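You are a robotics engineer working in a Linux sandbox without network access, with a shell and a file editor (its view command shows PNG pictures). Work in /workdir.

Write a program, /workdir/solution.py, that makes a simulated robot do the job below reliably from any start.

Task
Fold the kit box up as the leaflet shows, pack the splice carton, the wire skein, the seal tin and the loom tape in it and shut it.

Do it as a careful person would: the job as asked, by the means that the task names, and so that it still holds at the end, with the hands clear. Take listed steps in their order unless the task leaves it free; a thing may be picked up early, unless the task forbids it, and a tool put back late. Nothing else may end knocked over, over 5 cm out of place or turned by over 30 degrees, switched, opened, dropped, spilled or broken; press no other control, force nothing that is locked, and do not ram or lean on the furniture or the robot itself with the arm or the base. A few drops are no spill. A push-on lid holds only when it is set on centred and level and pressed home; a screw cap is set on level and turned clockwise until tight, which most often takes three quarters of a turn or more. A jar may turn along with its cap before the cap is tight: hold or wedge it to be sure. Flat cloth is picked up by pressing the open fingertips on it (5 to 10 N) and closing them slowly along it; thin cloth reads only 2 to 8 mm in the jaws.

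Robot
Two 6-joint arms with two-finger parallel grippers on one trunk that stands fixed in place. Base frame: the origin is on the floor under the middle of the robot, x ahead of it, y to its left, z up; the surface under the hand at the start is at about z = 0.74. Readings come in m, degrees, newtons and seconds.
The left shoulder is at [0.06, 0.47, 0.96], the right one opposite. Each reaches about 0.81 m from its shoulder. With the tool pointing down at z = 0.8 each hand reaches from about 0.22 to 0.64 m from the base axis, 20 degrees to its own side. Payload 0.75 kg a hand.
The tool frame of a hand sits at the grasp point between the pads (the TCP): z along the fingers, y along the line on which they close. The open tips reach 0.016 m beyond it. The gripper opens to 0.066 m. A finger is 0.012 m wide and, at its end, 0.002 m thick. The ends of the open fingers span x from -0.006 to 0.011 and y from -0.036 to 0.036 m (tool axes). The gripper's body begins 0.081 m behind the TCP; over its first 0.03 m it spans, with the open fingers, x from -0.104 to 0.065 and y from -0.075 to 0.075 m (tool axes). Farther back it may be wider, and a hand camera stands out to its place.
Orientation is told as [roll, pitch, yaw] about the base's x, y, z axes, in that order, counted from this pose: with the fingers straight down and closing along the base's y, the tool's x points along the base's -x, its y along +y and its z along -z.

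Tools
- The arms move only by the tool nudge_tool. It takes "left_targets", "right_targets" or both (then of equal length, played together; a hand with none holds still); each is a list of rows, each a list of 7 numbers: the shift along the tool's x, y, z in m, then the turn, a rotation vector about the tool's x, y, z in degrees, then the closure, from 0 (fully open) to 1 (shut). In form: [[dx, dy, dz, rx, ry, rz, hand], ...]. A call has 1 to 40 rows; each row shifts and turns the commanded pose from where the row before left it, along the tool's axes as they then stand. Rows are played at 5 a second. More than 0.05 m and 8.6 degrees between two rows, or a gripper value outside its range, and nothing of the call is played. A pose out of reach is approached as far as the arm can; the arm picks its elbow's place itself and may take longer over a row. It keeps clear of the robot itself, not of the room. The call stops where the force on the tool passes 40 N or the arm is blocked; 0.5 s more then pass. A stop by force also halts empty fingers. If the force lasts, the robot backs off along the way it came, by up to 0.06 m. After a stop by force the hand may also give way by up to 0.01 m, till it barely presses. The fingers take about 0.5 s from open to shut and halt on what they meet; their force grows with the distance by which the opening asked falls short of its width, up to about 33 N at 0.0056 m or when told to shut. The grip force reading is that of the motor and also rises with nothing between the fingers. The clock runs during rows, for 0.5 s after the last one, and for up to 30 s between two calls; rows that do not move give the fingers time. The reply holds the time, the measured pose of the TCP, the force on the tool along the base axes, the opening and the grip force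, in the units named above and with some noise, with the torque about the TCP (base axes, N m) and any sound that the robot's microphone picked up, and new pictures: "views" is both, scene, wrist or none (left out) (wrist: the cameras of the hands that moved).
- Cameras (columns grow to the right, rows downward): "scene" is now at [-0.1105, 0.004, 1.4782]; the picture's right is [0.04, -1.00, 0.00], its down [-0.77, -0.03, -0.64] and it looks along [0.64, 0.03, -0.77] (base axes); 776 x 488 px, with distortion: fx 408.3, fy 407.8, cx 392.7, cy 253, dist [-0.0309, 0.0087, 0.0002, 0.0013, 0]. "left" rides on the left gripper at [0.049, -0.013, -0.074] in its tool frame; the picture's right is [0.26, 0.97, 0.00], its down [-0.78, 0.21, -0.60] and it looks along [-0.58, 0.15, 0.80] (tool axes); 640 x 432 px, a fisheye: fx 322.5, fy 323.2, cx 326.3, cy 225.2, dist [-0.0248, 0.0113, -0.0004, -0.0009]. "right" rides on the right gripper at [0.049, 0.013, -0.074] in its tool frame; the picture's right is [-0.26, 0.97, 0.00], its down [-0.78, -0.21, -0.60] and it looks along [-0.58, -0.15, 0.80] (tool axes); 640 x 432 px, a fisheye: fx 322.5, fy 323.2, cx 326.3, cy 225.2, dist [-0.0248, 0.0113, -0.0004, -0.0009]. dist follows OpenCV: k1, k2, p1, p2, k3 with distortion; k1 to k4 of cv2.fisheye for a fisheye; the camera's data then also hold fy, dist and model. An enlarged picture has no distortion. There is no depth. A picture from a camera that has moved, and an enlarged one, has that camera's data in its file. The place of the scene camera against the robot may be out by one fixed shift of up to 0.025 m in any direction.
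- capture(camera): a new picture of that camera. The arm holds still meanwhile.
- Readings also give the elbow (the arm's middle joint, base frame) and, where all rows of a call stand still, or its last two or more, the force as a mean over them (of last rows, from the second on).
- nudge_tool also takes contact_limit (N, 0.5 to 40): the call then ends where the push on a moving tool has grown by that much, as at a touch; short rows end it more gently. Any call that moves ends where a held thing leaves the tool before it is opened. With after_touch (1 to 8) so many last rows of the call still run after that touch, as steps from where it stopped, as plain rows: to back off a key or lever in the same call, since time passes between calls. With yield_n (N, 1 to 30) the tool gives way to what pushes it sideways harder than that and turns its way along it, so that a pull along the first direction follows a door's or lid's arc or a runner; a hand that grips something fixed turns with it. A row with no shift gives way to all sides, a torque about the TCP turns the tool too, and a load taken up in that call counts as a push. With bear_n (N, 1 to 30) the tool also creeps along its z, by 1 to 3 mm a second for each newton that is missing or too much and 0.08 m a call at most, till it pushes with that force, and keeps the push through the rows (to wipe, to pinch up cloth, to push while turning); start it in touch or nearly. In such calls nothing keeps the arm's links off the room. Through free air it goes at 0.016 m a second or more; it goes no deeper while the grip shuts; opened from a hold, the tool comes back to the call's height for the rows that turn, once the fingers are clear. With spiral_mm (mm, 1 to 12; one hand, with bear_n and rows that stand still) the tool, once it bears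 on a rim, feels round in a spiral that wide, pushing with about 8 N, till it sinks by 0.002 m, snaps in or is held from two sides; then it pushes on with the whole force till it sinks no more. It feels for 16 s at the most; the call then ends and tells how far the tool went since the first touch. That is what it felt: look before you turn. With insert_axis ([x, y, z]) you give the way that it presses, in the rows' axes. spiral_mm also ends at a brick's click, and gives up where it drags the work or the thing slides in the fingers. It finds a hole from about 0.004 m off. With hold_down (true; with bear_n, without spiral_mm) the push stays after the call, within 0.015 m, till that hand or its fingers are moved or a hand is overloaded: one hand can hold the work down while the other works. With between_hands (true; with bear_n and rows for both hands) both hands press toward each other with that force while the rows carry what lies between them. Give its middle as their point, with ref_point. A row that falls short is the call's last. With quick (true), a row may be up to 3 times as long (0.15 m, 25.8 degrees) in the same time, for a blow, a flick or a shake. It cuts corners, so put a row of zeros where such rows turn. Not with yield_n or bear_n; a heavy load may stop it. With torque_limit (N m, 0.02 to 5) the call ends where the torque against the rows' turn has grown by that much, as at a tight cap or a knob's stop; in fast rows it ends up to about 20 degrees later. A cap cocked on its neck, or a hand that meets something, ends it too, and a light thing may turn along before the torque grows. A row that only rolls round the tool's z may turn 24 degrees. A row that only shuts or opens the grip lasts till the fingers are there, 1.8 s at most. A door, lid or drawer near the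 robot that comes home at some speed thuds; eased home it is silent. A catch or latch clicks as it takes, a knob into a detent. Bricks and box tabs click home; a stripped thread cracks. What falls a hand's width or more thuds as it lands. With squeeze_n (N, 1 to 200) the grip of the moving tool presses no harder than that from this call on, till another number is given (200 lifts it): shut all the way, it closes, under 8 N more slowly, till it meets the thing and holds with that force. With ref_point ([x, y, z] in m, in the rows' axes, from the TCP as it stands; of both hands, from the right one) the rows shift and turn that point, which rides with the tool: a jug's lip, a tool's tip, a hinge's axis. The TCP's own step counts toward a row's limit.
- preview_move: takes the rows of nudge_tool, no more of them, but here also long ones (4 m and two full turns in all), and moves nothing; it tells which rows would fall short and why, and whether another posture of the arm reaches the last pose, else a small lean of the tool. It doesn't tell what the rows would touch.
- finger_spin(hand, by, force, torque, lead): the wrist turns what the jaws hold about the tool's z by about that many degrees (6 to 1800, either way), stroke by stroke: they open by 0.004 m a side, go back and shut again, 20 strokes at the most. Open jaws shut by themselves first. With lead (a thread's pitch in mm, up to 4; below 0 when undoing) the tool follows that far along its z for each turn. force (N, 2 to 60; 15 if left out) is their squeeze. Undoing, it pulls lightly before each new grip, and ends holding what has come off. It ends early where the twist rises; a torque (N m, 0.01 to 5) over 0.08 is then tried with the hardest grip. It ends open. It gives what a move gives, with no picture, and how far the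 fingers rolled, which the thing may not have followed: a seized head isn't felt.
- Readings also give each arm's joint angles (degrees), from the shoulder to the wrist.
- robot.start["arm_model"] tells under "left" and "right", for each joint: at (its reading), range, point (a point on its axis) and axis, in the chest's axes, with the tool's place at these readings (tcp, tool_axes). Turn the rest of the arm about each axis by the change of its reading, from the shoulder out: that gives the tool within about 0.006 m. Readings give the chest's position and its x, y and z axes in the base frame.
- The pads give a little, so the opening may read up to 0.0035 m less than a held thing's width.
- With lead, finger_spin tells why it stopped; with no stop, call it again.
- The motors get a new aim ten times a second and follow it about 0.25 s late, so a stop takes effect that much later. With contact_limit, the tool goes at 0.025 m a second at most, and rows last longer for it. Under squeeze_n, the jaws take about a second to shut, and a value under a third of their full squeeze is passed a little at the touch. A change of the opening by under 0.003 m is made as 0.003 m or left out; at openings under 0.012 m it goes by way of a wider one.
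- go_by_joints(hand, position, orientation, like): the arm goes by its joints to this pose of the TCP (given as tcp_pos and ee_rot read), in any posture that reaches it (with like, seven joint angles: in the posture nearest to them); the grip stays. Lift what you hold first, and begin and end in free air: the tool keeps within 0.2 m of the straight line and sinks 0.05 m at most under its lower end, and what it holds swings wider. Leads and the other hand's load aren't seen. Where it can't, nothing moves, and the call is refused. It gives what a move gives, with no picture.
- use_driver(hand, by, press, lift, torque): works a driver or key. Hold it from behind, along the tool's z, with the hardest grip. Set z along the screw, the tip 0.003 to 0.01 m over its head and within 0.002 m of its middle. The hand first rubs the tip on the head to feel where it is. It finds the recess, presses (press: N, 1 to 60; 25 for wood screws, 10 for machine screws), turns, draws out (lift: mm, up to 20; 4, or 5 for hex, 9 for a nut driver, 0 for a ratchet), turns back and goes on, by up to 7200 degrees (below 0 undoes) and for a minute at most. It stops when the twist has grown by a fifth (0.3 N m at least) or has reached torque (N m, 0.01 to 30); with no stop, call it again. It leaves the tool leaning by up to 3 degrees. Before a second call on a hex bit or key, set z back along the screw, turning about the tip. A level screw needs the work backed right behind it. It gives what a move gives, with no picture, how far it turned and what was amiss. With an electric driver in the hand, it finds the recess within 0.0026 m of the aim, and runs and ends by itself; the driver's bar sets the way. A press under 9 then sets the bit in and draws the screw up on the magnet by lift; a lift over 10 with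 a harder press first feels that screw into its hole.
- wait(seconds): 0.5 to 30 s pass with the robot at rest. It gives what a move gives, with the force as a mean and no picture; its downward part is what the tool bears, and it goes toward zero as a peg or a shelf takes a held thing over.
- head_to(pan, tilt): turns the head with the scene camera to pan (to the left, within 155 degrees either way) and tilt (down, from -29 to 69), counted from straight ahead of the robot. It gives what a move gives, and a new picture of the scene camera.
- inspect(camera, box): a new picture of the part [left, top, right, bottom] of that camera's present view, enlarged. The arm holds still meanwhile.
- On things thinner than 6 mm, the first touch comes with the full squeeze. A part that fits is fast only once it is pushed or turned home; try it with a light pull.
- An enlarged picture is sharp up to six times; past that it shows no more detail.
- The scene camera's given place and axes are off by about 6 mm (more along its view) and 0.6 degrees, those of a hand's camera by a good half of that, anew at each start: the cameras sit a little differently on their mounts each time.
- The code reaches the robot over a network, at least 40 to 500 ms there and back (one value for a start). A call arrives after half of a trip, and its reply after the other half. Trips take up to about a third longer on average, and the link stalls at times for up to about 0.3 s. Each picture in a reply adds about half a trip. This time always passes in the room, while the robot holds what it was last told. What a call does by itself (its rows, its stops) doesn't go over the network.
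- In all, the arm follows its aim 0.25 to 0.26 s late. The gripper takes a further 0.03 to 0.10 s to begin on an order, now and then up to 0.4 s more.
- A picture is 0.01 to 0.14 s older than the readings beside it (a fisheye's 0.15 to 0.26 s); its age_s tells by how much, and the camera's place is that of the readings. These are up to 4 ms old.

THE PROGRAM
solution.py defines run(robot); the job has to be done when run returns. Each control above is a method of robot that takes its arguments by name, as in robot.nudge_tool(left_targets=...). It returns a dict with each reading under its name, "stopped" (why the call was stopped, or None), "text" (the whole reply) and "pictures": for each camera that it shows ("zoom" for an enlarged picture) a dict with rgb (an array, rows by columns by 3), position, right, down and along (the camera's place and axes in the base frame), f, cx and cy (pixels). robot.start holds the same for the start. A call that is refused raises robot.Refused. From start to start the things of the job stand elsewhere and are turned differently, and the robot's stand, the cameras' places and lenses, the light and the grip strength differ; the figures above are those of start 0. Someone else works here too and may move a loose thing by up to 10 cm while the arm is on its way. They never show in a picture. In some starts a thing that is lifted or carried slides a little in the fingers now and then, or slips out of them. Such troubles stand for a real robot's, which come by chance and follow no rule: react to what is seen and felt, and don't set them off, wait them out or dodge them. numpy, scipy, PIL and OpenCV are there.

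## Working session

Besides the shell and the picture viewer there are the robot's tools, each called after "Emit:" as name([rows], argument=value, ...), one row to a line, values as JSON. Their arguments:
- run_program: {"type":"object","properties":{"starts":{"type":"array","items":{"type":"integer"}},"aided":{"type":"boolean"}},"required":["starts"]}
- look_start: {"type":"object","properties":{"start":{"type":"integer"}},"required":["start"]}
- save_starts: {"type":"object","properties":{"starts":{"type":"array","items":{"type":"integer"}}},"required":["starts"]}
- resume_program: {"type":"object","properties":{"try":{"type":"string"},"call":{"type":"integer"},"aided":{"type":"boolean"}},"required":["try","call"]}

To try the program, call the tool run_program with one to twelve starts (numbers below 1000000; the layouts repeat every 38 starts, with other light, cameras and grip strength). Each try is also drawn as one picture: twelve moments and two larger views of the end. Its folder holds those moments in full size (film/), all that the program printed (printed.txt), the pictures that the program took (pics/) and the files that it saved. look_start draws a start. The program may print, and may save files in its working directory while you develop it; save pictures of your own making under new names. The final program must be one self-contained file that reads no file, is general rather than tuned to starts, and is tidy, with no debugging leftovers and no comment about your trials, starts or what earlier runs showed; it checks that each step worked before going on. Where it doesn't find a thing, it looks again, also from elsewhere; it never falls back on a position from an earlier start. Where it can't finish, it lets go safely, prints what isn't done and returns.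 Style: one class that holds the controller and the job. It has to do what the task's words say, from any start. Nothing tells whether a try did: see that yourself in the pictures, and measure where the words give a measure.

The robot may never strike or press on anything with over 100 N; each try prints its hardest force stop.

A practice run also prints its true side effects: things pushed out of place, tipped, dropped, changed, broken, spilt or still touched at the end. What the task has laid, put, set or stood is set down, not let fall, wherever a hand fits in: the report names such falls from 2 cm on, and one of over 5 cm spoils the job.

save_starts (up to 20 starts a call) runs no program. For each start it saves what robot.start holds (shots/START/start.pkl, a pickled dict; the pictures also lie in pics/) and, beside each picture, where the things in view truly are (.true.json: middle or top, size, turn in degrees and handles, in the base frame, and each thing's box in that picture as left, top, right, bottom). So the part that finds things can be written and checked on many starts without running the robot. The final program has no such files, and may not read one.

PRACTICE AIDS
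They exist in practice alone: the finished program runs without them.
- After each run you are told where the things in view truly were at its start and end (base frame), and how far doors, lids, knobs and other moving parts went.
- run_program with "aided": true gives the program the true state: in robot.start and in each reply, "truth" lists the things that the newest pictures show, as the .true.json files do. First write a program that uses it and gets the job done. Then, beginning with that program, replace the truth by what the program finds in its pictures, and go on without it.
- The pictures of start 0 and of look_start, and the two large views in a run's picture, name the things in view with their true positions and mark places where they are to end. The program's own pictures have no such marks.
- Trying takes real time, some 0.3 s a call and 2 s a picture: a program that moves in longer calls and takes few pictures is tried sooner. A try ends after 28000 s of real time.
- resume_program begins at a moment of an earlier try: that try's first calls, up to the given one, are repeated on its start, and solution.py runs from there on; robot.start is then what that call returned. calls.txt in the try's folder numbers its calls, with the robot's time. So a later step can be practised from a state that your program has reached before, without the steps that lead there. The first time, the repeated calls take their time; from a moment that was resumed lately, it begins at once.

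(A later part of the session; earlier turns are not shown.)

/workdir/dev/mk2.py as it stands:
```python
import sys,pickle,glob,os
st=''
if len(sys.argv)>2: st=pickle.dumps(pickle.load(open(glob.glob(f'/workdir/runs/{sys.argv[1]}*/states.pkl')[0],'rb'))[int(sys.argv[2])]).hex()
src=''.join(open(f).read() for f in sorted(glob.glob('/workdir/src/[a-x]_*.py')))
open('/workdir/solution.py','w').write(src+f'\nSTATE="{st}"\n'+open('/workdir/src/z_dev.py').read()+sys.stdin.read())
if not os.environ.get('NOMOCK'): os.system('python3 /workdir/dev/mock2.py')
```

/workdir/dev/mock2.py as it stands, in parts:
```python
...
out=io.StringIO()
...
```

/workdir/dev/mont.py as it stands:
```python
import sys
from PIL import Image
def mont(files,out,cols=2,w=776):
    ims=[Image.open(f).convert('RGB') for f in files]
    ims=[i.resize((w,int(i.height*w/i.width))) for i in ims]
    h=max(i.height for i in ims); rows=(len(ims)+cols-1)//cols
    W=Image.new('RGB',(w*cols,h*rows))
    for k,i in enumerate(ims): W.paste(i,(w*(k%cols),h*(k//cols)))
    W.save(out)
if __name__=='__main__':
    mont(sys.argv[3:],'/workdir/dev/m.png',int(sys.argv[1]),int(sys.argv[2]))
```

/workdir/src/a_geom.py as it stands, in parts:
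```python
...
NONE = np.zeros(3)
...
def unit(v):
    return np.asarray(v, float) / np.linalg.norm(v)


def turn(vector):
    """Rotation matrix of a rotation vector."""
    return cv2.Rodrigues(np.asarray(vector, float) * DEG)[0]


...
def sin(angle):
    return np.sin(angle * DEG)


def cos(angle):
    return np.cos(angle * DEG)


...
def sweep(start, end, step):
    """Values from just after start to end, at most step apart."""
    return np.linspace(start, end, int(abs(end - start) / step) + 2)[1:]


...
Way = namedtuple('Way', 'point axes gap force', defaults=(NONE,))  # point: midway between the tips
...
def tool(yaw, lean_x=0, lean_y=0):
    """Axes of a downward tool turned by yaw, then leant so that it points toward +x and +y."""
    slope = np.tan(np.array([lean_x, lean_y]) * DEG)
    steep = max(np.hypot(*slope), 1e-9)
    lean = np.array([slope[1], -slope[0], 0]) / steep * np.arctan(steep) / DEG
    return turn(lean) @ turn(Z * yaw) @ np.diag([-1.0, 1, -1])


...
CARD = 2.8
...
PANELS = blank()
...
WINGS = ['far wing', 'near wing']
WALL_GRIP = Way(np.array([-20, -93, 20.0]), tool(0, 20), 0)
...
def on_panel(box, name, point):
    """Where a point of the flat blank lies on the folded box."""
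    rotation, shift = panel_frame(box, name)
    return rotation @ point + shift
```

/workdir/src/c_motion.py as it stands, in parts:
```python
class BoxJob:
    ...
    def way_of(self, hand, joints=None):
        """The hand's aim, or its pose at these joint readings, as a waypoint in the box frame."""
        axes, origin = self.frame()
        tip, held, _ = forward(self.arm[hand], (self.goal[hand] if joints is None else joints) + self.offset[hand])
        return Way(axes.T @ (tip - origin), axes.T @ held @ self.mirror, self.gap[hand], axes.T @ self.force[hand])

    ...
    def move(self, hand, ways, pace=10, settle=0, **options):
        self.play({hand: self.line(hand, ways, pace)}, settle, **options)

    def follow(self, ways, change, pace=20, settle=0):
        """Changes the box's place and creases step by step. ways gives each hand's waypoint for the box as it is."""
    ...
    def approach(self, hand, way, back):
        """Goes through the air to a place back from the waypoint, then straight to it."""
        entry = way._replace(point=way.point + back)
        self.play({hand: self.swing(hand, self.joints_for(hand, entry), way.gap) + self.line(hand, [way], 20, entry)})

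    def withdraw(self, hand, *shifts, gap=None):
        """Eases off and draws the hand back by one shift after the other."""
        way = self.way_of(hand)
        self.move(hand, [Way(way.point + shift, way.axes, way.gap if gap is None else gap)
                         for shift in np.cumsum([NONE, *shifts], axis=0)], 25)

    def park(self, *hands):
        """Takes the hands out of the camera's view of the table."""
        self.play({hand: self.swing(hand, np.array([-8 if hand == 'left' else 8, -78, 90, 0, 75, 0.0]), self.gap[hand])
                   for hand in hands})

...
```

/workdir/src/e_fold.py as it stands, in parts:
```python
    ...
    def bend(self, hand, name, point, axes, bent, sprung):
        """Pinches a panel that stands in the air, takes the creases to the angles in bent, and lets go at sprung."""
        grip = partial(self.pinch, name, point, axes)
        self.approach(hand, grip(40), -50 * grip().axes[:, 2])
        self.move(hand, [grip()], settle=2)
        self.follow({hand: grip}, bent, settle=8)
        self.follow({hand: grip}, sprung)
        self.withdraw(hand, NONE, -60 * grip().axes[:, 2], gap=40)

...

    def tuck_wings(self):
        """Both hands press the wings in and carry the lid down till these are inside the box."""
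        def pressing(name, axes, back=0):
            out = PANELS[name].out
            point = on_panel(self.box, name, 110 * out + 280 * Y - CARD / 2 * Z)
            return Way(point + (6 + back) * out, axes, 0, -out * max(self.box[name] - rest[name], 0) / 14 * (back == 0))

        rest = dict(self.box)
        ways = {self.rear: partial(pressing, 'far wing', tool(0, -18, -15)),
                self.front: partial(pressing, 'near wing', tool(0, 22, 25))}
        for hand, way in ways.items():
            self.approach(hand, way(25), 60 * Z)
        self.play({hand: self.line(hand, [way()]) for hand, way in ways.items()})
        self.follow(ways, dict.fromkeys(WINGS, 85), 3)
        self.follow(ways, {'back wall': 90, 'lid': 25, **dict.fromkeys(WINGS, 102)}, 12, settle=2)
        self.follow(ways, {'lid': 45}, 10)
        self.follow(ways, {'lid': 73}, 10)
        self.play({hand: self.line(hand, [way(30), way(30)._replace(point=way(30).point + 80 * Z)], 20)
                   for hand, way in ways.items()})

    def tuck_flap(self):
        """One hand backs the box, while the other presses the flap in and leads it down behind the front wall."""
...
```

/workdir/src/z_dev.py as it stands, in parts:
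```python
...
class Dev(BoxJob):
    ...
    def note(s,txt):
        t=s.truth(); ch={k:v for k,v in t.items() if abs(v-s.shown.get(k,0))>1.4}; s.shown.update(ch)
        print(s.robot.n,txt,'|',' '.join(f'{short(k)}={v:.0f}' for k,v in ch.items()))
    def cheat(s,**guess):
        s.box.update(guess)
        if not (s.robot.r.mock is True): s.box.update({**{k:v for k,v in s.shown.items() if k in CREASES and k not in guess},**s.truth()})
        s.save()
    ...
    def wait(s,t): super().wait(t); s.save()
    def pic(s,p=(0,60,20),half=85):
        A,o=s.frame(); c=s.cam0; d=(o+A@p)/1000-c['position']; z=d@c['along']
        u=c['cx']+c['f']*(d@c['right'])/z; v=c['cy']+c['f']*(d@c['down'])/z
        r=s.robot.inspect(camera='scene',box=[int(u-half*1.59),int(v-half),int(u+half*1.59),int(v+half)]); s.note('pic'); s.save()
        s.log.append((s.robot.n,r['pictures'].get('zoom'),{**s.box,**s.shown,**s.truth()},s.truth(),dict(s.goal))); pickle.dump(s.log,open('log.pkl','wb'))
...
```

```bash
cd /workdir; cat dev/mock2.py; cat dev/last.sh; cat dev/s_sides.py; cat runs/074_start23/printed.txt | cut -c1-220; ls runs/074_start23 runs/074_start23/pics runs/074_start23/film; tail -20 runs/074_start23/calls.txt | cut -c1-150
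```

```text
"""Kinematic stand-in: reach, singularity and clearance checks for experiment scripts."""
import sys,pickle,json,os,io,contextlib,runpy,numpy as np,cv2
from scipy.spatial.transform import Rotation
from scipy.spatial import cKDTree
os.makedirs('/tmp/mock',exist_ok=True); os.chdir('/tmp/mock'); M=runpy.run_path('/workdir/solution.py'); globals().update({k:v for k,v in M.items() if not k.startswith('__')})
def boxpts(x,y,z,st=12):
    g=np.stack(np.meshgrid(*[np.linspace(a,b,int((b-a)/st)+2) for a,b in(x,y,z)],indexing='ij'),-1); m=np.ones(g.shape[:3],bool); m[1:-1,1:-1,1:-1]=0; return g[m]
BODY=np.r_[boxpts((-22,22),(-75,75),(-110,-81)),boxpts((-104,0),(-45,45),(-150,-105)),boxpts((30,65),(-30,30),(-100,-70)),boxpts((-28,28),(-35,35),(-225,-110))]-TIP
def fingers(g): return np.array([[sx*(5.5+.36*t if t<70 else 25),sy*(g/2+w),-t] for t in range(25,97,10) for sx in(-1,0,1) for sy in(-1,1) for w in(.1*t,min(2+.46*t,36))])
def cloud(j,h,q,g):
    w=j.way_of(h,q); return w.point+BODY@w.axes.T, w.point+fingers(g)@w.axes.T
class Mock:
    mock=True
    class Refused(Exception): pass
    def __init__(s,start,st):
        s.start=pickle.load(open(f'/workdir/shots/{start}/start.pkl','rb')); s.start['truth']=json.load(open(f'/workdir/shots/{start}/pics/000_scene.true.json'))['things']; s.job=None
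    def check(s,j,paths):
        s.job=j; lo=dict(sing=99,hh=99,table=99,box=99,lim=99,plat=99); who=''
        for i in range(max(map(len,paths.values()))):
            C={}
            for h in HANDS:
                q,g,_=paths[h][min(i,len(paths[h])-1)] if h in paths else (j.goal[h],j.gap[h],0); C[h]=cloud(j,h,q,g)
                if h in paths:
                    lo['sing']=min(lo['sing'],q[4]); lo['lim']=min(lo['lim'],(q-JOINT_LOW).min(),(JOINT_HIGH-q).min()); lo['table']=min(lo['table'],C[h][0][:,2].min())
                    A,o=j.frame(); W=o+C[h][0]@A.T; lo['plat']=min(lo['plat'],np.hypot(np.maximum(W[:,0]-170,0),np.maximum(W[:,2]-830,0)).min())
                    for n,p in PANELS.items():
                        R,t=panel_frame(j.box,n); L=(C[h][0]-t)@R; d=np.linalg.norm(L-np.clip(L,p.outline.min(0),p.outline.max(0)),axis=1).min()
                        if d<lo['box']: lo['box']=d; who=n
            lo['hh']=min(lo['hh'],cKDTree(np.vstack(C['left'])).query(np.vstack(C['right']),distance_upper_bound=99)[0].min())
        f=sys._getframe(2); names=[]
        while f.f_code.co_name!='run': names.append(f.f_code.co_name); f=f.f_back
        bad={k:round(v) for k,v in lo.items() if v<dict(sing=18,hh=22,table=15,box=12,lim=5,plat=10)[k]}
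        if bad: print('WARN',j.robot.n+1,names[::-1][:2],bad,who if 'box' in bad else '',[p[-1][0].round() for p in paths.values()],file=sys.stderr)
    def reply(s):
        r=dict(s.start)
        for h in HANDS if s.job else ():
            p,R,_=forward(s.job.arm[h],s.job.goal[h]); p=p+Z*max(0,740-p[2]+abs(R[2,1])*s.job.gap[h]/2); r[h+'_tcp_pos']=(p-R@TIP)/1000; r[h+'_ee_rot']=Rotation.from_matrix(R@tool(0)).as_euler('xyz',degrees=True); r[h+'_finger_gap']=max(s.job.gap[h],2)/1000
        return r
    def nudge_tool(s,**kw):
        for h in HANDS:
            for row in kw.get(h+'_targets',[]): assert np.linalg.norm(row[:3])<=0.05 and np.linalg.norm(row[3:6])<=8.6,row
        return s.reply()
    def wait(s,**kw): return s.reply()
    inspect=capture=wait
out=io.StringIO()
try:
    with contextlib.redirect_stdout(out): run(Mock(23,None))
    print('mock ok')
except Exception as e:
    import traceback; print(out.getvalue()[-200:]); print(traceback.format_exc()[-700:])
#!/bin/bash
# montage of the newest run's pictures: last.sh cols width [sed range]
d=$(ls -d /workdir/runs/* | tail -1); python3 /workdir/dev/mont.py ${1:-2} ${2:-640} $(ls $d/pics/*.png | grep -v /000_ | sed -n "${3:-p}")
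def run(robot):
    j=Dev(robot,23); j.box.update(j.truth()); F,B=j.front,j.rear
    j.park(*HANDS); j.pic(); j.cheat()
    for s,n in((1,'far'),(-1,'near')):
        side,ear=n+' side',n+' front ear'
        j.hold(B,-s*15,25,tool(70,10,-27))
        j.cheat()
        j.scoop(F,ear,ear,s*111+4,tool(0,0,12),54,5); j.cheat(**{ear:24}); assert j.box[ear]>10
        j.verbose=s<0
        j.lever_side(F,side,ear); j.cheat(**{ear:23,side:25})
        j.push_over(F,side,-70*Y,[(55,-s*90,-s*6,18+7*s),(88,-s*18,0,8),(120,-s*18,0,8),(145,-s*35,0,5)],148)
        j.withdraw(B,100*Z); j.park(F); j.cheat(**{ear:0,side:86}); j.verbose=True
    j.park(B); j.pic((0,0,20),60); j.cheat()
159 raise_ r -20,-99,21 e0,-1,1 F1,1,1 g8.5 | LI=-2 TI=11
160 raise_ l -3,316,33 e-3,-5,-1 F1,0,-1 g65.9 | 
161 raise_ r -18,-95,21 e2,-2,1 F-2,-3,4 g8.5 | LI=3 X=429 Y=-57 TI=0
162 raise_ r -18,-95,21 e2,-2,1 F-1,-2,2 g8.3 l -2,305,111 e-2,-3,-1 F0,0,-3 g43.0 | LI=11
163 raise_ r -13,-100,21 e7,-7,1 F-2,-6,7 g8.5 l -1,50,251 e-1,2,1 F-2,2,0 g36.2 | iW=90 bW=86 X=426 Y=73 YA=0
164 raise_ r -13,-100,21 e7,-7,1 F-2,-4,6 g8.5 l 1,-41,210 e1,3,2 F-3,4,0 g36.2 | LI=36 bW=90
165 raise_ r -13,-99,21 e7,-6,1 F-2,-5,7 g8.5 l -1,220,215 e-1,1,1 F1,0,1 g36.0 | LI=15
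166 raise_ l -3,257,273 e-3,2,-1 F1,-1,-2 g36.0 | bW=37
168 pic | 
173 far wing | fWi=52 LI=12 Y=76
178 near wing | LI=22 X=431 Y=73 YA=-2
183 flap | bW=7
188 pic | LI=20 wT=89 X=445 Y=14 YA=35
190 approa r -145,264,102 e0,0,0 F1,2,-1 g0.0 !!["right hand out of reach, approached as far as the arm can: row 21 (row 21: the arm would meet the robot's body; short by 0.015 m and 0.0 degrees)", 'stops so far: 1', "st
Traceback (most recent call last):
  File "solution.py", line 645, in run
    j.tuck_wings(); j.park(F,B); j.pic((0,0,40),55); j.cheat()
    ~~~~~~~~~~~~^^
  File "solution.py", line 534, in tuck_wings
    self.approach(hand, way(25), 60 * Z)
    ~~~~~~~~~~~~~^^^^^^^^^^^^^^^^^^^^^^^
  File "solution.py", line 323, in approach
    self.play({hand: self.swing(hand, self.joints_for(hand, entry), way.gap) + self.line(hand, [way], 20, entry)})
    ~~~~~~~~~^^^^^^^^^^^^^^^^^^^^^^^^^^^^^^^^^^^^^^^^^^^^^^^^^^^^^^^^^^^^^^^^^^^^^^^^^^^^^^^^^^^^^^^^^^^^^^^^^^^^^
  File "solution.py", line 613, in play
    try: super().play(paths,settle,**kw)
         ~~~~~~~~~~~~^^^^^^^^^^^^^^^^^^^
  File "solution.py", line 294, in play
    raise RuntimeError(f'a move was cut short ({stopped})')
RuntimeError: a move was cut short (stopped in row 21 (right hand): the arm was blocked (arm near the robot's body); the commanded pose is now the measured one)
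runs/074_start23:
calls.txt
film
film.png
log.pkl
pics
printed.txt
solution.py
states.pkl

runs/074_start23/film:
00_325s.png
01_344s.png
02_344s.png
03_363s.png
04_363s.png
05_383s.png
06_383s.png
07_403s.png
08_403s.png
09_424s.png
10_424s.png
11_437s.png

runs/074_start23/pics:
211_zoom.json
211_zoom.png
234_zoom.json
234_zoom.png
171 389.4 s nudge_tool
172 391.4 s nudge_tool
173 393.2 s nudge_tool
174 396.2 s nudge_tool
175 397.7 s nudge_tool
176 402.9 s nudge_tool
177 404.9 s nudge_tool
178 406.7 s nudge_tool
179 409.8 s nudge_tool
180 411.2 s nudge_tool
181 416.2 s nudge_tool
182 417.8 s nudge_tool
183 419.6 s nudge_tool
184 421.7 s nudge_tool
185 424.2 s nudge_tool
186 426.2 s nudge_tool
187 429.1 s nudge_tool
188 429.2 s inspect
189 432.1 s nudge_tool
190 436.8 s nudge_tool
```

```bash
cd /workdir; sed -n '/^def run/,$p' runs/059_start23/solution.py | cut -c1-400; echo -----; sed -n '/^def run/,$p' runs/070_start23/solution.py | cut -c1-400; echo ----; sed -n '/^def run/,$p' runs/049_start23/solution.py | cut -c1-400;  echo ----; sed -n '/^def run/,$p' runs/073_start23/solution.py | cut -c1-400; cat dev/vis0.py dev/cal2.py
```

```text
def run(robot):
    j=Dev(robot,23); F,B=j.front,j.rear
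    name='inner wall'; crease='front wall'; out=-Y; j.verbose=False
    def ax(r): return turn(Z*np.interp(r,[16,20],[-7,8]))@turn(X*np.interp(r,[4,16],[10,22]))@turn(Y*np.interp(r,[4,16],[-2,28]))@tool(0)
    axes=ax(0)
    end,miss=j.slide_to_end(F,name,0,axes); print(miss)
    def way(r,force=6):
        rotation, shift = panel_frame({**j.box, crease: r/1.745}, name); A=ax(r)
        return by_finger(rotation @ (end - CARD / 2 * Z) + shift + miss-6*(A[:,0]-axes[:,0])-np.clip((r-30)/6,0,10)*Z, A, out, rotation @ (min(r / 12, 2.4) * Z - force * out))
    j.trace(F,name,end)
    for part in ([0,0,1,2,4],[6,8,10,12,14,16],[18,20],[25,30,35],[40,45,50],[56,62,68],[75,82,89],[96,103,110]):
        j.move(F,[way(r,np.interp(r,[20,70],[6,3])) for r in part]); j.trace(F,name,end); j.note('')
    j.move(F,[way(110*(1+2*s)/3,3*s) for s in sweep(1,0,.2)]); j.withdraw(F,25*out); j.cheat(**{crease:25}); j.note('rest')
-----
def run(robot):
    j=Dev(robot,23); F,B=j.front,j.rear
    def show():
        t=j.truth(); print('    ',[t.get(k) for k in('front wall','wall top','inner wall')],j.reading[F+'_finger_force'])
    def mv(*a,**k):
        try: j.move(*a,**k)
        except RuntimeError: j.move(*a,**k)
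        show()
    p=j.where(F)
    mv(F,[Way(p,tool(0),0)],settle=5,squeeze_n=6)
    for f in (4,8,12,16): mv(F,[Way(p,tool(0),0,-f*Z)],settle=2)
    mv(F,[Way(p,tool(0),0,-12*Z)],settle=5,squeeze_n=3)
    j.withdraw(F,NONE,NONE,70*Z,gap=OPEN); show()
    if j.truth().get('front wall',90)>80:
        w=Way(np.array([0,-91,52.]),tool(90),50)
        j.approach(F,w._replace(point=w.point+10*Z),30*Z)
        for f in (5,10,20): mv(F,[w._replace(force=-f*Z)],settle=2)
        j.withdraw(F,70*Z); show()
    j.pic((0,-80,30),40)
----
def run(robot):
    j=Dev(robot,23); F,B=j.front,j.rear
    j.cheat(); j.verbose=False
    j.scoop(F,'front wall','inner wall',0,tool(0,0,12),50,8,2.4); j.cheat(**{'front wall':5}); j.note('rest')
    j.scoop(F,'front wall','inner wall',0,tool(0,0,28),115,4,2.4); j.cheat(**{'front wall':30}); j.note('rest'); j.verbose=True
    assert j.box['front wall']>15
    j.roll_front(F)
    j.withdraw(B,100*Z); j.park(F,B); j.pic((0,-50,20),50); j.cheat()
----
def run(robot):
    j=Dev(robot,23); F,B=j.front,j.rear; j.cheat(**{'front wall':90,'wall top':90,'inner wall':90,'near side':89,'far side':89})
    j.withdraw(B,100*Z+30*Y); j.move(F,[j.way_of(F)],squeeze_n=200)
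    j.grip_front(); j.pic((0,150,90),110); j.cheat()
    j.push_ear(B,'far back ear',tool(0,12,-15),160); j.push_ear(B,'near back ear',tool(0,0,-10),160); j.note('rest')
    j.raise_lid(); j.pic((0,150,90),90); j.cheat()
    for n in WINGS:
        s=PANELS[n].out[0]
        j.bend(B,n,np.array([s*110,293,0]),turn(Z*-10*s)@turn(X*-90)@tool(0),{n:102},{n:56}); j.cheat()
    j.pic((0,150,90),90)
    j.bend(B,'flap',np.array([-30,346,0]),turn(X*-90)@tool(0),{'back wall':35,'lid':5,'flap':118},{'back wall':45,'lid':12,'flap':62}); j.cheat()
    j.park(B); j.follow({F:lambda:WALL_GRIP},dict(x=420,y=0,yaw=55)); j.withdraw(F,NONE,NONE,70*Z,gap=40); j.park(F); j.pic((0,60,60),75); j.cheat()
import numpy as np, cv2
from scipy.spatial.transform import Rotation as Rot
from scipy.optimize import least_squares
from scipy.ndimage import map_coordinates
np.set_printoptions(precision=2,suppress=True,linewidth=200)
half=[(0,-196.6),(33,-196.6),(35,-200),(66,-200),(68,-196.6),(85.8,-196.6),(88.8,-144.5),(95,-144.5),(95,-152.5),(128,-152.5),(137.8,-132.8),(137.8,-93.2),(139.6,-93.2),(139.6,93.2),(137.8,93.2),(137.8,129),(128,148),(95,148),(87.3,148),(87.3,150.7),(95.5,152),(104,157.3),(112,166),(120.3,179),(126.8,193.7),(126.8,305),(87.3,319.7),(87.3,327.5),(82,327.5),(70.5,366.7),(0,366.7)]
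OUT=np.array(half+[(-x,y) for x,y in half[::-1]][1:-1])/1000
def samples(step=0.004):
    P=[];N=[]
    for a,b in zip(OUT,np.roll(OUT,-1,0)):
        L=np.linalg.norm(b-a)
        if L<0.009: continue
        n=int(L/step); d=(b-a)/L
        for t in np.linspace(0.003,L-0.003,n): P.append(a+d*t); N.append([d[1],-d[0]])
    return np.array(P),np.array(N)
def proj(c,P,pos=None,R=None):
    if R is None: R=np.array([c['right'],c['down'],c['along']]).T; pos=c['position']
    q=(P-pos)@R; m=c.get('model')
    if m=='fisheye':
        r=np.hypot(q[:,0],q[:,1])+1e-12; th=np.arctan2(r,q[:,2]); k=c['dist']; t2=th*th
        s=th*(1+t2*(k[0]+t2*(k[1]+t2*(k[2]+t2*k[3]))))/r; x=q[:,0]*s; y=q[:,1]*s
    else:
        x=q[:,0]/q[:,2]; y=q[:,1]/q[:,2]
        if m:
            k=c['dist']; r2=x*x+y*y; s=1+r2*(k[0]+r2*(k[1]+r2*k[4]))
            x,y=x*s+2*k[2]*x*y+k[3]*(r2+2*x*x),y*s+k[2]*(r2+2*y*y)+2*k[3]*x*y
    return np.c_[c['cx']+c['f']*x,c['cy']+c.get('fy',c['f'])*y]
def fitcam(c,pose,ranges=(45,30,15,8,4,4)):
    P,N=samples(); R2=Rot.from_euler('z',pose[2]).as_matrix()[:2,:2]
    P3=np.c_[P@R2.T+pose[:2],np.full(len(P),0.7428)]; N3=np.c_[N@R2.T,np.zeros(len(P))]; T3=np.c_[-N3[:,1],N3[:,0],N3[:,2]]
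    R=Rot.from_matrix(np.array([c['right'],c['down'],c['along']]).T).as_matrix(); pos=np.array(c['position'])
    im=cv2.GaussianBlur(c['rgb'].astype('f4'),(0,0),0.8); red=im[...,0]; chroma=(im[...,0]-im[...,1])/(im[...,0]+im[...,1]+20)
    for rg in ranges:
        u=proj(c,P3,pos,R); t=proj(c,P3+T3*1e-4,pos,R)-u; n=np.c_[t[:,1],-t[:,0]]; n/=np.linalg.norm(n,axis=1)[:,None]
        n*=np.sign((n*(proj(c,P3+N3*1e-4,pos,R)-u)).sum(1))[:,None]
        s=np.arange(-rg,rg+.1,0.25)
        def S(img,o): 
            q=u[:,None]+n[:,None]*(s+o)[None,:,None]; return map_coordinates(img,[q[...,1],q[...,0]],order=1,cval=0)
        g=(S(red,-1)-S(red,1))*(S(chroma,-4)>0.04)*(S(red,-4)>100)*(S(chroma,9)<-0.06)
        k=g.argmax(1); ok=g.max(1)>12; tgt=u+n*s[k][:,None]
        def res(v): return ((proj(c,P3[ok],pos+v[:3],Rot.from_rotvec(v[3:]).as_matrix()@R)-tgt[ok])*n[ok]).sum(1)
        r=least_squares(lambda v:np.r_[res(v),v[:3]*rg*20,v[3:]*rg*2],np.zeros(6),loss='cauchy',f_scale=max(rg/5,0.7)); v=r.x; e=res(v)
        pos=pos+v[:3]; R=Rot.from_rotvec(v[3:]).as_matrix()@R
    return pos,R,ok.sum(),np.median(abs(e)),(P[ok],N[ok],e)
def fk(m,q):
    R=np.eye(3); t=np.zeros(3); ax=[];pt=[]
    for p,a,d in zip(m['point'],m['axis'],np.radians(np.array(q)-m['at'])):
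        p=np.array(p);a=np.array(a); ax.append(R@a); pt.append(R@p+t+[0,0,0.96])
        Q=Rot.from_rotvec(a*d).as_matrix(); t=t+R@(p-Q@p); R=R@Q
    P=R@m['tcp']+t+[0,0,0.96]; ax=np.array(ax)
    return P,R@Rot.from_matrix(np.array(m['tool_axes']).T).as_matrix(),np.c_[np.cross(ax,P-np.array(pt)),ax].T
def ik(m,q,p,R):
    q=np.array(q,float)
    for i in range(20):
        P,Q,J=fk(m,q); q+=np.degrees(np.linalg.pinv(J)@np.r_[p-P,Rot.from_matrix(R@Q.T).as_rotvec()])
    return q
import sys,pickle,json; sys.path.insert(0,'dev')
from lib1 import *; from vis0 import proj
from scipy.optimize import least_squares
np.set_printoptions(precision=1,suppress=True,linewidth=200,formatter={'float':lambda v:'%5.2f'%v})
def grav(a,q):
    # torque of point masses
    R=np.eye(3); t=np.zeros(3); ax=[];pt=[]
    for p,ax_,d in zip(a.pt,a.ax,q-a.at):
        ax.append(R@ax_); pt.append(R@p+t); Q=expm(ax_*d); t=t+R@(p-Q@p); R=R@Q
    P=R@a.tcp+t; T=R@a.R
    ms=[(1,0.79,pt[1]+0.7*(pt[2]-pt[1])),(2,0.32,(pt[2]+pt[3])/2),(3,0.41,(pt[3]+pt[4])/2),(4,0.115,pt[4]+0.45*(pt[5]-pt[4])),(5,0.65,P+T@[-0.01,0,-0.1])]
    tau=np.zeros(6)
    for k,m,c in ms:
        for j in range(k+1): tau[j]+=np.cross(c-pt[j],[0,0,-9.81*m])@ax[j]
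    return tau
for d in ['006_start23','006_start18']:
  am,log,flog,zs=pickle.load(open(f'runs/{d}/log.pkl','rb')); pose=np.array(json.load(open('dev/true_pose.json'))[int(d.split('start')[1])%38]); out=pickle.load(open(f'runs/{d}/cal.pkl','rb'))
  Rb=rot(Z,pose[2]/DEG)
  for h in H:
    a=Arm(am[h]); F=[]; M=[]
    for o,l in zip(out,log):
        if o[0]!=h or o[7]>0.3 or o[6]<80: continue
        c=l[4]['pictures'][h]; P,N,e=o[8]; k=abs(e)<1; P3=np.c_[P[k],np.zeros(k.sum())]@Rb.T+[*pose[:2],0.7428]; T3=np.c_[-N[k,1],N[k,0],np.zeros(k.sum())]@Rb.T
        u=proj(c,P3,o[4],o[5]); t=proj(c,P3+T3*1e-4,o[4],o[5])-u; n=np.c_[t[:,1],-t[:,0]]; n/=np.linalg.norm(n,axis=1)[:,None]
        p,R,_=a.fk(o[3]); M.append(np.r_[R.T@(c['position']-p),logm(R.T@np.array([c['right'],c['down'],c['along']]).T)])
        F.append((c,P3,u,n,o[3],grav(a,o[3]),np.sign(o[2]-o[1]),o[4],o[5]))
    print(d,h,len(F),'mount sd',np.std(M,0)*1000); M=np.mean(M,0)
    def cam(v,f):
        p,R,_=a.fk(f[4]+(v[:6]+v[12:18]*f[5]+v[18:24]*np.tanh(f[5]/0.05)+v[24:30]*f[6]+v[30:36]*(f[4]-np.array([45,35,90,0,50,0])*DEG))*DEG); return p+R@(M[:3]+v[6:9]*MM),R@expm(v[9:12]*DEG)@expm(M[3:]),p
    for name,use in [('off',np.r_[:12])]:
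        def full(w): v=np.zeros(36); v[use]=w; return v
        def res(w):
            v=full(w); return np.concatenate([((proj(f[0],f[1],*cam(v,f)[:2])-f[2])*f[3]).sum(1)/10 for f in F]+[v/np.r_[[5]*6,[3]*3,[.4]*3,[2]*24]])
        r=least_squares(res,np.zeros(len(use))); v=full(r.x); E=[]
        for f in F:
            p,R,tcp=cam(v,f); E.append(f[7]+f[8]@R.T@(tcp-p)-tcp)
        print('  ',name,'px %.2f'%(np.std(r.fun[:-36])*10),'tcp med',np.median(abs(np.array(E)),0)*1000, r.x)
```

```bash
cd /workdir; python3 - <<'E'
s=open('src/e_fold.py').read()
s=s.replace("""        self.approach(hand, grip(40), -50 * grip().axes[:, 2])
""","""        clear = 400 - point[1]
        self.approach(hand, grip(50), -clear * grip().axes[:, 2])
""").replace("self.withdraw(hand, NONE, -60 * grip().axes[:, 2], gap=40)","self.withdraw(hand, NONE, -clear * grip().axes[:, 2], gap=40)")
open('src/e_fold.py','w').write(s)
E
cat > dev/cur.py <<'E'
def run(robot):
    j=Dev(robot,23); F,B=j.front,j.rear
    j.verbose=False; j.withdraw(B,-50*j.way_of(B).axes[:,2]); j.park(B); j.pic((0,130,90),100); j.cheat()
    for n in WINGS[1:]:
        s=PANELS[n].out[0]
        j.bend(B,n,np.array([s*110,293,0]),turn(Z*-10*s)@turn(X*-90)@tool(0),{n:100},{n:54}); j.cheat(); j.note(n)
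    assert j.box['near wing']>35
    j.bend(B,'flap',np.array([-30,346,0]),turn(X*-90)@tool(0),{'back wall':35,'lid':8,'flap':114},{'back wall':48,'lid':18,'flap':60}); j.cheat(); j.note('flap')
    j.park(B); j.follow({F:lambda:WALL_GRIP},dict(x=410,y=0,yaw=55)); j.withdraw(F,NONE,NONE,70*Z,gap=40); j.park(F); j.pic((0,60,60),85); j.cheat()
    j.verbose=True
    j.tuck_wings(); j.park(F,B); j.pic((0,0,40),55); j.cheat()
    j.tuck_flap(); j.pic((0,0,40),55); j.cheat()
E
python3 dev/mk2.py 074 173 < dev/cur.py
```

```text
mock okWARN 185 ['bend', 'follow'] {'box': 4} flap [array([-45., -54.,  69.,  28.,  99., -42.])]
```

Emit:
resume_program(try="runs/074_start23", call=173, aided=true)

```text
start 23: the program crashed; ended at 467 s after 31 calls; force stops 0; side effects: rk box lid is still touched; picture: runs/075_start23/film.png
truly, at the start (base frame, m): kit box middle [0.432, -0.057, 0.741], turned -1.0 degrees; splice carton middle [0.453, -0.357, 0.75], turned 33.0 degrees; kit box inside top [0.432, -0.056, 0.743], turned -1.0 degrees; wire skein middle [0.481, 0.477, 0.749], turned 26.0 degrees; seal tin middle [0.55, -0.429, 0.749], turned 114.0 degrees; loom tape middle [0.636, -0.446, 0.749], turned 163.0 degrees; kit box left back ear middle [0.319, 0.066, 0.741], turned to 0.0 degrees (shut 90.0, open 0.0); kit box back wall middle [0.435, 0.063, 0.741], turned to -0.0 degrees (shut 90.0, open 0.0); kit box left side middle [0.316, -0.054, 0.741], turned to 0.0 degrees (shut 90.0, open 0.0); kit box inner wall middle [0.427, -0.232, 0.741], turned to 0.0 degrees (shut 90.0, open 0.0); kit box left lid wing middle [0.332, 0.185, 0.741], turned to 0.0 degrees (shut 90.0, open 0.0); kit box wall top middle [0.428, -0.206, 0.741], turned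 to -0.0 degrees (shut 90.0, open 0.0); kit box lid middle [0.438, 0.179, 0.741], turned to 0.0 degrees (shut 90.0, open 0.0); kit box left front ear middle [0.313, -0.177, 0.741], turned to -0.0 degrees (shut 90.0, open 0.0); kit box front wall middle [0.429, -0.178, 0.741], turned to -0.0 degrees (shut 90.0, open 0.0); kit box right back ear middle [0.55, 0.06, 0.741], turned to 0.0 degrees (shut 90.0, open 0.0)
truly, at the end (base frame, m): kit box middle [0.43, 0.016, 0.776], turned 59.0 degrees; splice carton middle [0.453, -0.357, 0.75], turned 33.0 degrees; kit box inside top [0.428, 0.018, 0.777], turned 59.0 degrees; wire skein middle [0.481, 0.477, 0.749], turned 26.0 degrees; seal tin middle [0.55, -0.429, 0.749], turned 114.0 degrees; loom tape middle [0.636, -0.446, 0.749], turned 163.0 degrees; kit box back wall middle [0.327, 0.075, 0.763], turned to 25.9 degrees (shut 90.0, open 0.0); kit box left back ear middle [0.317, 0.01, 0.792], turned to 94.4 degrees (shut 90.0, open 0.0); kit box right back ear middle [0.38, 0.121, 0.77], turned to 89.1 degrees (shut 90.0, open 0.0); kit box lid middle [0.24, 0.135, 0.807], turned to 11.2 degrees (shut 90.0, open 0.0); kit box left lid wing middle [0.194, 0.052, 0.838], turned to 51.7 degrees (shut 90.0, open 0.0); kit box right lid wing middle [0.294, 0.219, 0.805], turned to 51.1 degrees (shut 90.0, open 0.0); kit box left side middle [0.381, -0.056, 0.814], turned to 89.2 degrees (shut 90.0, open 0.0); kit box right side middle [0.474, 0.1, 0.784], turned to 89.2 degrees (shut 90.0, open 0.0); kit box lid flap middle [0.172, 0.187, 0.865], turned to 58.3 degrees (shut 90.0, open 0.0); kit box inner wall middle [0.505, -0.02, 0.817], turned to 90.4 degrees (shut 90.0, open 0.0)
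truly, parts that move: kit box left back ear turns from 90 (shut) to 0 (open) degrees: 0 at the start, 0 to 94.7 on the way, 94.4 at the end; kit box back wall turns from 90 (shut) to 0 (open) degrees: -0 at the start, -0 to 37.3 on the way, 25.9 at the end; kit box left side turns from 90 (shut) to 0 (open) degrees: 0 at the start, 0 to 89.3 on the way, 89.2 at the end; kit box inner wall turns from 90 (shut) to 0 (open) degrees: 0 at the start, 0 to 90.7 on the way, 90.4 at the end; kit box left lid wing turns from 90 (shut) to 0 (open) degrees: 0 at the start, 0 to 97.8 on the way, 51.7 at the end; kit box wall top turns from 90 (shut) to 0 (open) degrees: -0 at the start, -0 to 90.5 on the way, 88.7 at the end; kit box lid turns from 90 (shut) to 0 (open) degrees: 0 at the start, -2.7 to 35.7 on the way, 11.2 at the end; kit box left front ear turns from 90 (shut) to 0 (open) degrees: -0 at the start, -0 to 89.8 on the way, 89.6 at the end
176 pic | Y=76
181 near wing | nWi=52
186 flap | FL=59 LI=14 Y=77
191 pic | fWi=52 LI=11 wT=89 X=410 Y=2 YA=54
194 tuck_w l 107,212,145 e-1,0,1 F2,-2,0 g0.0 r -113,213,140 e-4,1,-4 F-1,-3,0 g0.0 | bW=32 X=414 Y=6
195 tuck_w l 89,210,147 e-8,2,0 F-1,1,0 g0.0 r -94,201,146 e2,-7,0 F-1,-2,1 g0.0 | 
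196 tuck_w l 66,25,165 e-24,6,2 F-3,2,-1 g0.0 r -87,19,167 e3,0,4 F-1,0,0 g0.0 | 
197 tuck_w l 63,-11,132 e-27,4,3 F-2,2,0 g0.0 r -87,-15,134 e3,1,5 F0,0,1 g0.0 | 
198 tuck_w l 59,-34,70 e-31,6,3 F-2,2,1 g0.0 r -85,-38,73 e5,1,6 F1,0,1 g0.0 | 
199 tuck_w l 123,-39,151 e3,1,3 F1,0,-2 g0.0 r -122,-39,149 e-2,1,1 F2,0,-2 g0.0 | 
201 pic | 
203 approa r -46,188,231 e-46,-66,58 F-1,-3,0 g0.0 !!['right hand out of reach, approached as far as the arm can: row 16 (row 16: the arm would meet the other arm; short by 0.011 m and 1.0 degrees)'] | bW=26 X=427 Y=17 YA=58 TI=15
204 tuck_f l 0,116,34 e0,0,0 F1,0,0 g0.0 r -44,189,232 e0,0,0 F1,2,0 g0.0 !!['stops so far: 1', 'stopped in row 1 (left hand): the arm was blocked (hand on something outside); the commanded pose is now the measured one'] | 
Traceback (most recent call last):
  File "solution.py", line 648, in run
    j.tuck_flap(); j.pic((0,0,40),55); j.cheat()
    ~~~~~~~~~~~^^
  File "solution.py", line 559, in tuck_flap
    self.play({hand: self.line(hand, [way()]) for hand, way in ways.items()})
    ~~~~~~~~~^^^^^^^^^^^^^^^^^^^^^^^^^^^^^^^^^^^^^^^^^^^^^^^^^^^^^^^^^^^^^^^^
  File "solution.py", line 614, in play
    try: super().play(paths,settle,**kw)
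         ~~~~~~~~~~~~^^^^^^^^^^^^^^^^^^^
  File "solution.py", line 294, in play
    raise RuntimeError(f'a move was cut short ({stopped})')
RuntimeError: a move was cut short (stopped in row 1 (left hand): the arm was blocked (hand on something outside); the commanded pose is now the measured one)
```

View /workdir/runs/075_start23/film.png

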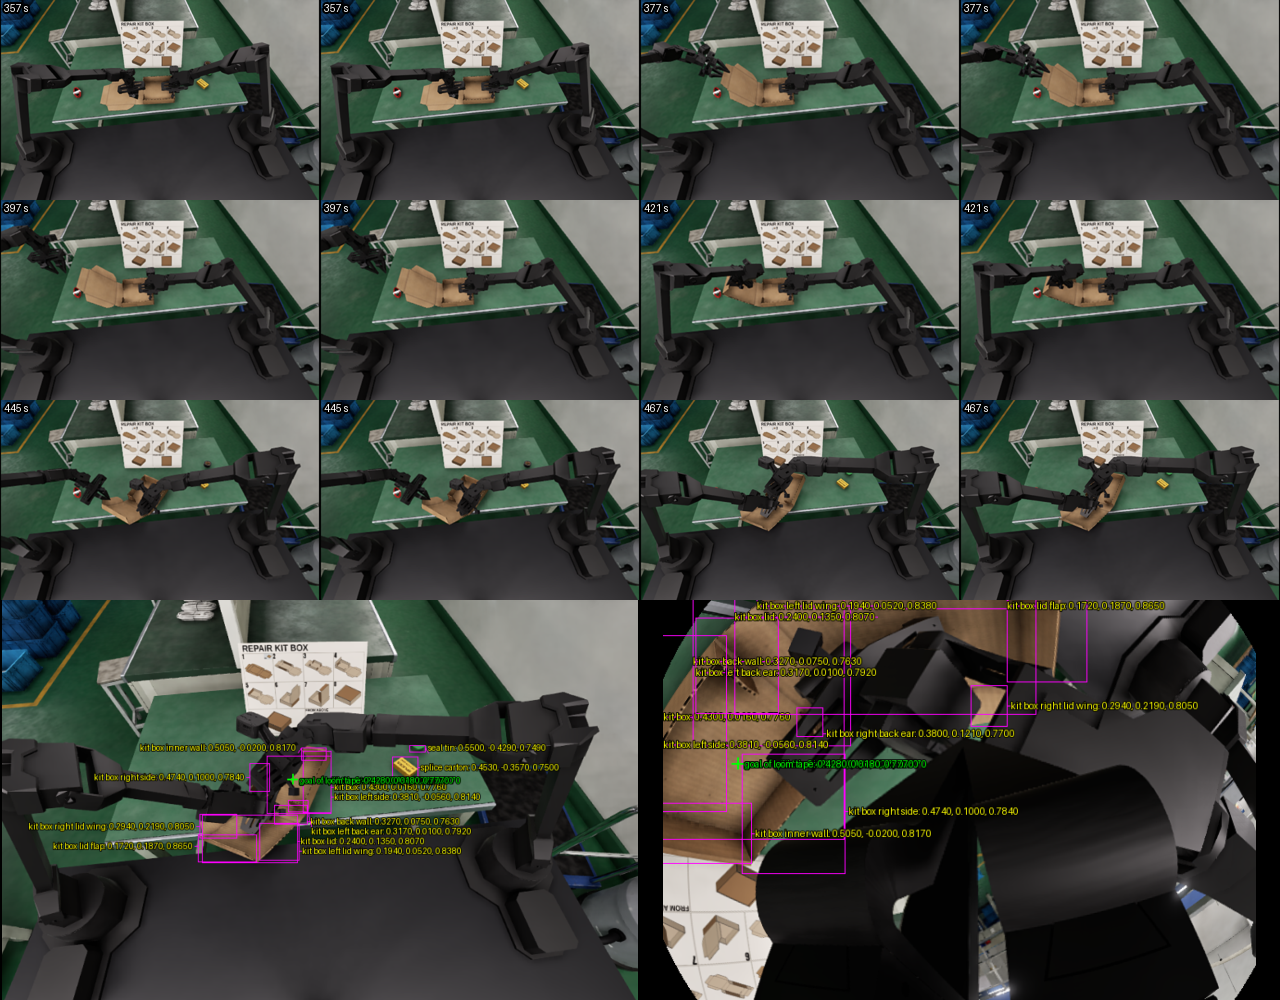

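```bash
cd /workdir; dev/last.sh 2 700 '2,3p'; ls runs/075_start23/film; sed -n '188,204p' runs/075_start23/calls.txt
```

```text
00_357s.png
01_357s.png
02_377s.png
03_377s.png
04_397s.png
05_397s.png
06_421s.png
07_421s.png
08_445s.png
09_445s.png
10_467s.png
11_467s.png
188 428.8 s nudge_tool
189 430.8 s nudge_tool
190 433.6 s nudge_tool
191 433.8 s inspect
192 437.2 s nudge_tool
193 441.7 s nudge_tool
194 442.9 s nudge_tool
195 444.7 s nudge_tool
196 449.2 s nudge_tool
197 451.0 s nudge_tool
198 453.0 s nudge_tool
199 454.9 s nudge_tool
200 457.7 s nudge_tool
201 457.9 s inspect
202 462.0 s nudge_tool
203 465.8 s nudge_tool
204 466.6 s nudge_tool
```

View /workdir/dev/m.png

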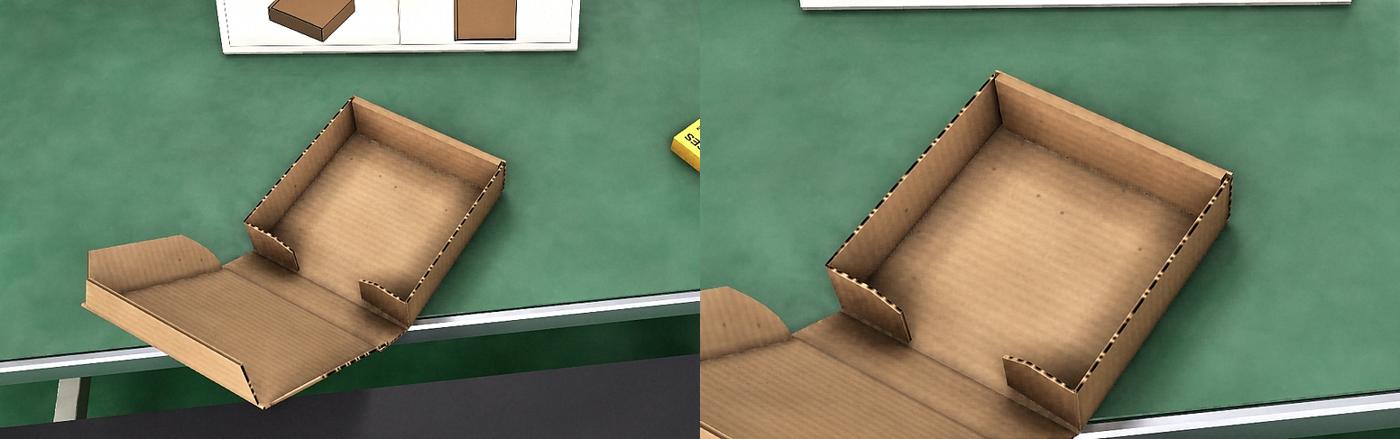

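```bash
cd /workdir; python3 - <<'E'
s=open('src/e_fold.py').read()
i=s.index("    def tuck_wings(self):")
open('dev/old_tuck.py','w').write(s[i:])
s=s[:i]+'''    def flatten_wing(self, name, angle):
        """One finger pins the lid on the table, and the other swings round it and lays the wing over."""
        out, span = PANELS[name].out, 60
        spot = 72 * out + 327 * Y + CARD / 2 * Z

        def way(inward, height, force=0, share=0):
            pin = on_panel({key: fold * share for key, fold in self.box.items()}, 'lid', spot)
            across = ((inward - 15) * out + np.sqrt(span ** 2 - (inward - 15) ** 2 - height ** 2) * Y - height * Z) / span
            down = unit(across * across[2] - Z)
            return Way(pin - across * span / 2, np.c_[np.cross(across, down), across, down], span, -force * Z)

        slope = self.box['back wall'] + self.box['lid']
        self.approach(self.rear, way(-38, 18, 0, 1 + 6 / slope), 50 * Z)
        self.move(self.rear, [way(-38, 18, 0, fold / slope) for fold in sweep(slope, 0, 8)] + [way(-38, 18, 13)], 16)
        for part in np.array_split(sweep(60, angle, 12), 4):
            self.move(self.rear, [way(-27 * cos(fold) - 6, min(22, 27 * sin(fold)), 13) for fold in part])
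        self.wait(2)
        self.move(self.rear, [way(-27 * cos(fold) - 6, min(22, 27 * sin(fold)), 8) for fold in sweep(angle, 50, 20)])
        self.withdraw(self.rear, 130 * Z - 30 * Y)
'''
open('src/e_fold.py','w').write(s)
E
cat > dev/cur.py <<'E'
def run(robot):
    j=Dev(robot,23); F,B=j.front,j.rear
    j.park(B); j.pic((0,130,90),110); j.cheat()
    j.flatten_wing('far wing',172); j.cheat(**{'back wall':15,'lid':6,'far wing':95})
    j.flatten_wing('near wing',172); j.cheat(**{'back wall':15,'lid':6,'near wing':95})
    j.park(B); j.pic((0,130,60),110); j.cheat()
    j.bend(B,'flap',np.array([-20,346,0]),turn(X*-90)@tool(0),{'back wall':20,'lid':8,'flap':100},{'back wall':20,'lid':8,'flap':54}); j.cheat(); j.note('flap')
    j.park(B); j.pic((0,130,60),110); j.cheat()
E
python3 dev/mk2.py 075 181 < dev/cur.py
```

```text
mock okWARN 185 ['flatten_wing', 'move'] {'box': 0} flap [array([ -8., -47.,  96.,  -9.,  23., -63.])]
WARN 189 ['flatten_wing', 'move'] {'box': 7} flap [array([-12., -42.,  86.,  -3.,  45.,   1.])]
WARN 192 ['flatten_wing', 'withdraw'] {'box': 0} flap [array([ -9., -61.,  90., -15.,  45., -38.])]
WARN 194 ['flatten_wing', 'move'] {'box': 0} flap [array([-10., -56., 114., -10.,  46.,  71.])]
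WARN 195 ['flatten_wing', 'move'] {'box': 0} flap [array([ -4., -57., 118., -30.,  39.,  47.])]
WARN 196 ['flatten_wing', 'move'] {'box': 4} flap [array([ -4., -59., 121., -37.,  33.,  38.])]
WARN 197 ['flatten_wing', 'move'] {'box': 0} near wing [array([-10., -60., 121., -25.,  27.,  16.])]
WARN 198 ['flatten_wing', 'move'] {'box': 1} near wing [array([-16., -59., 119.,  -5.,  27., -12.])]
WARN 200 ['flatten_wing', 'move'] {'box': 0} flap [array([ -7., -56., 115., -20.,  44.,  58.])]
WARN 201 ['flatten_wing', 'withdraw'] {'box': 0} flap [array([-12., -74., 109., -16.,  66.,  44.])]
```

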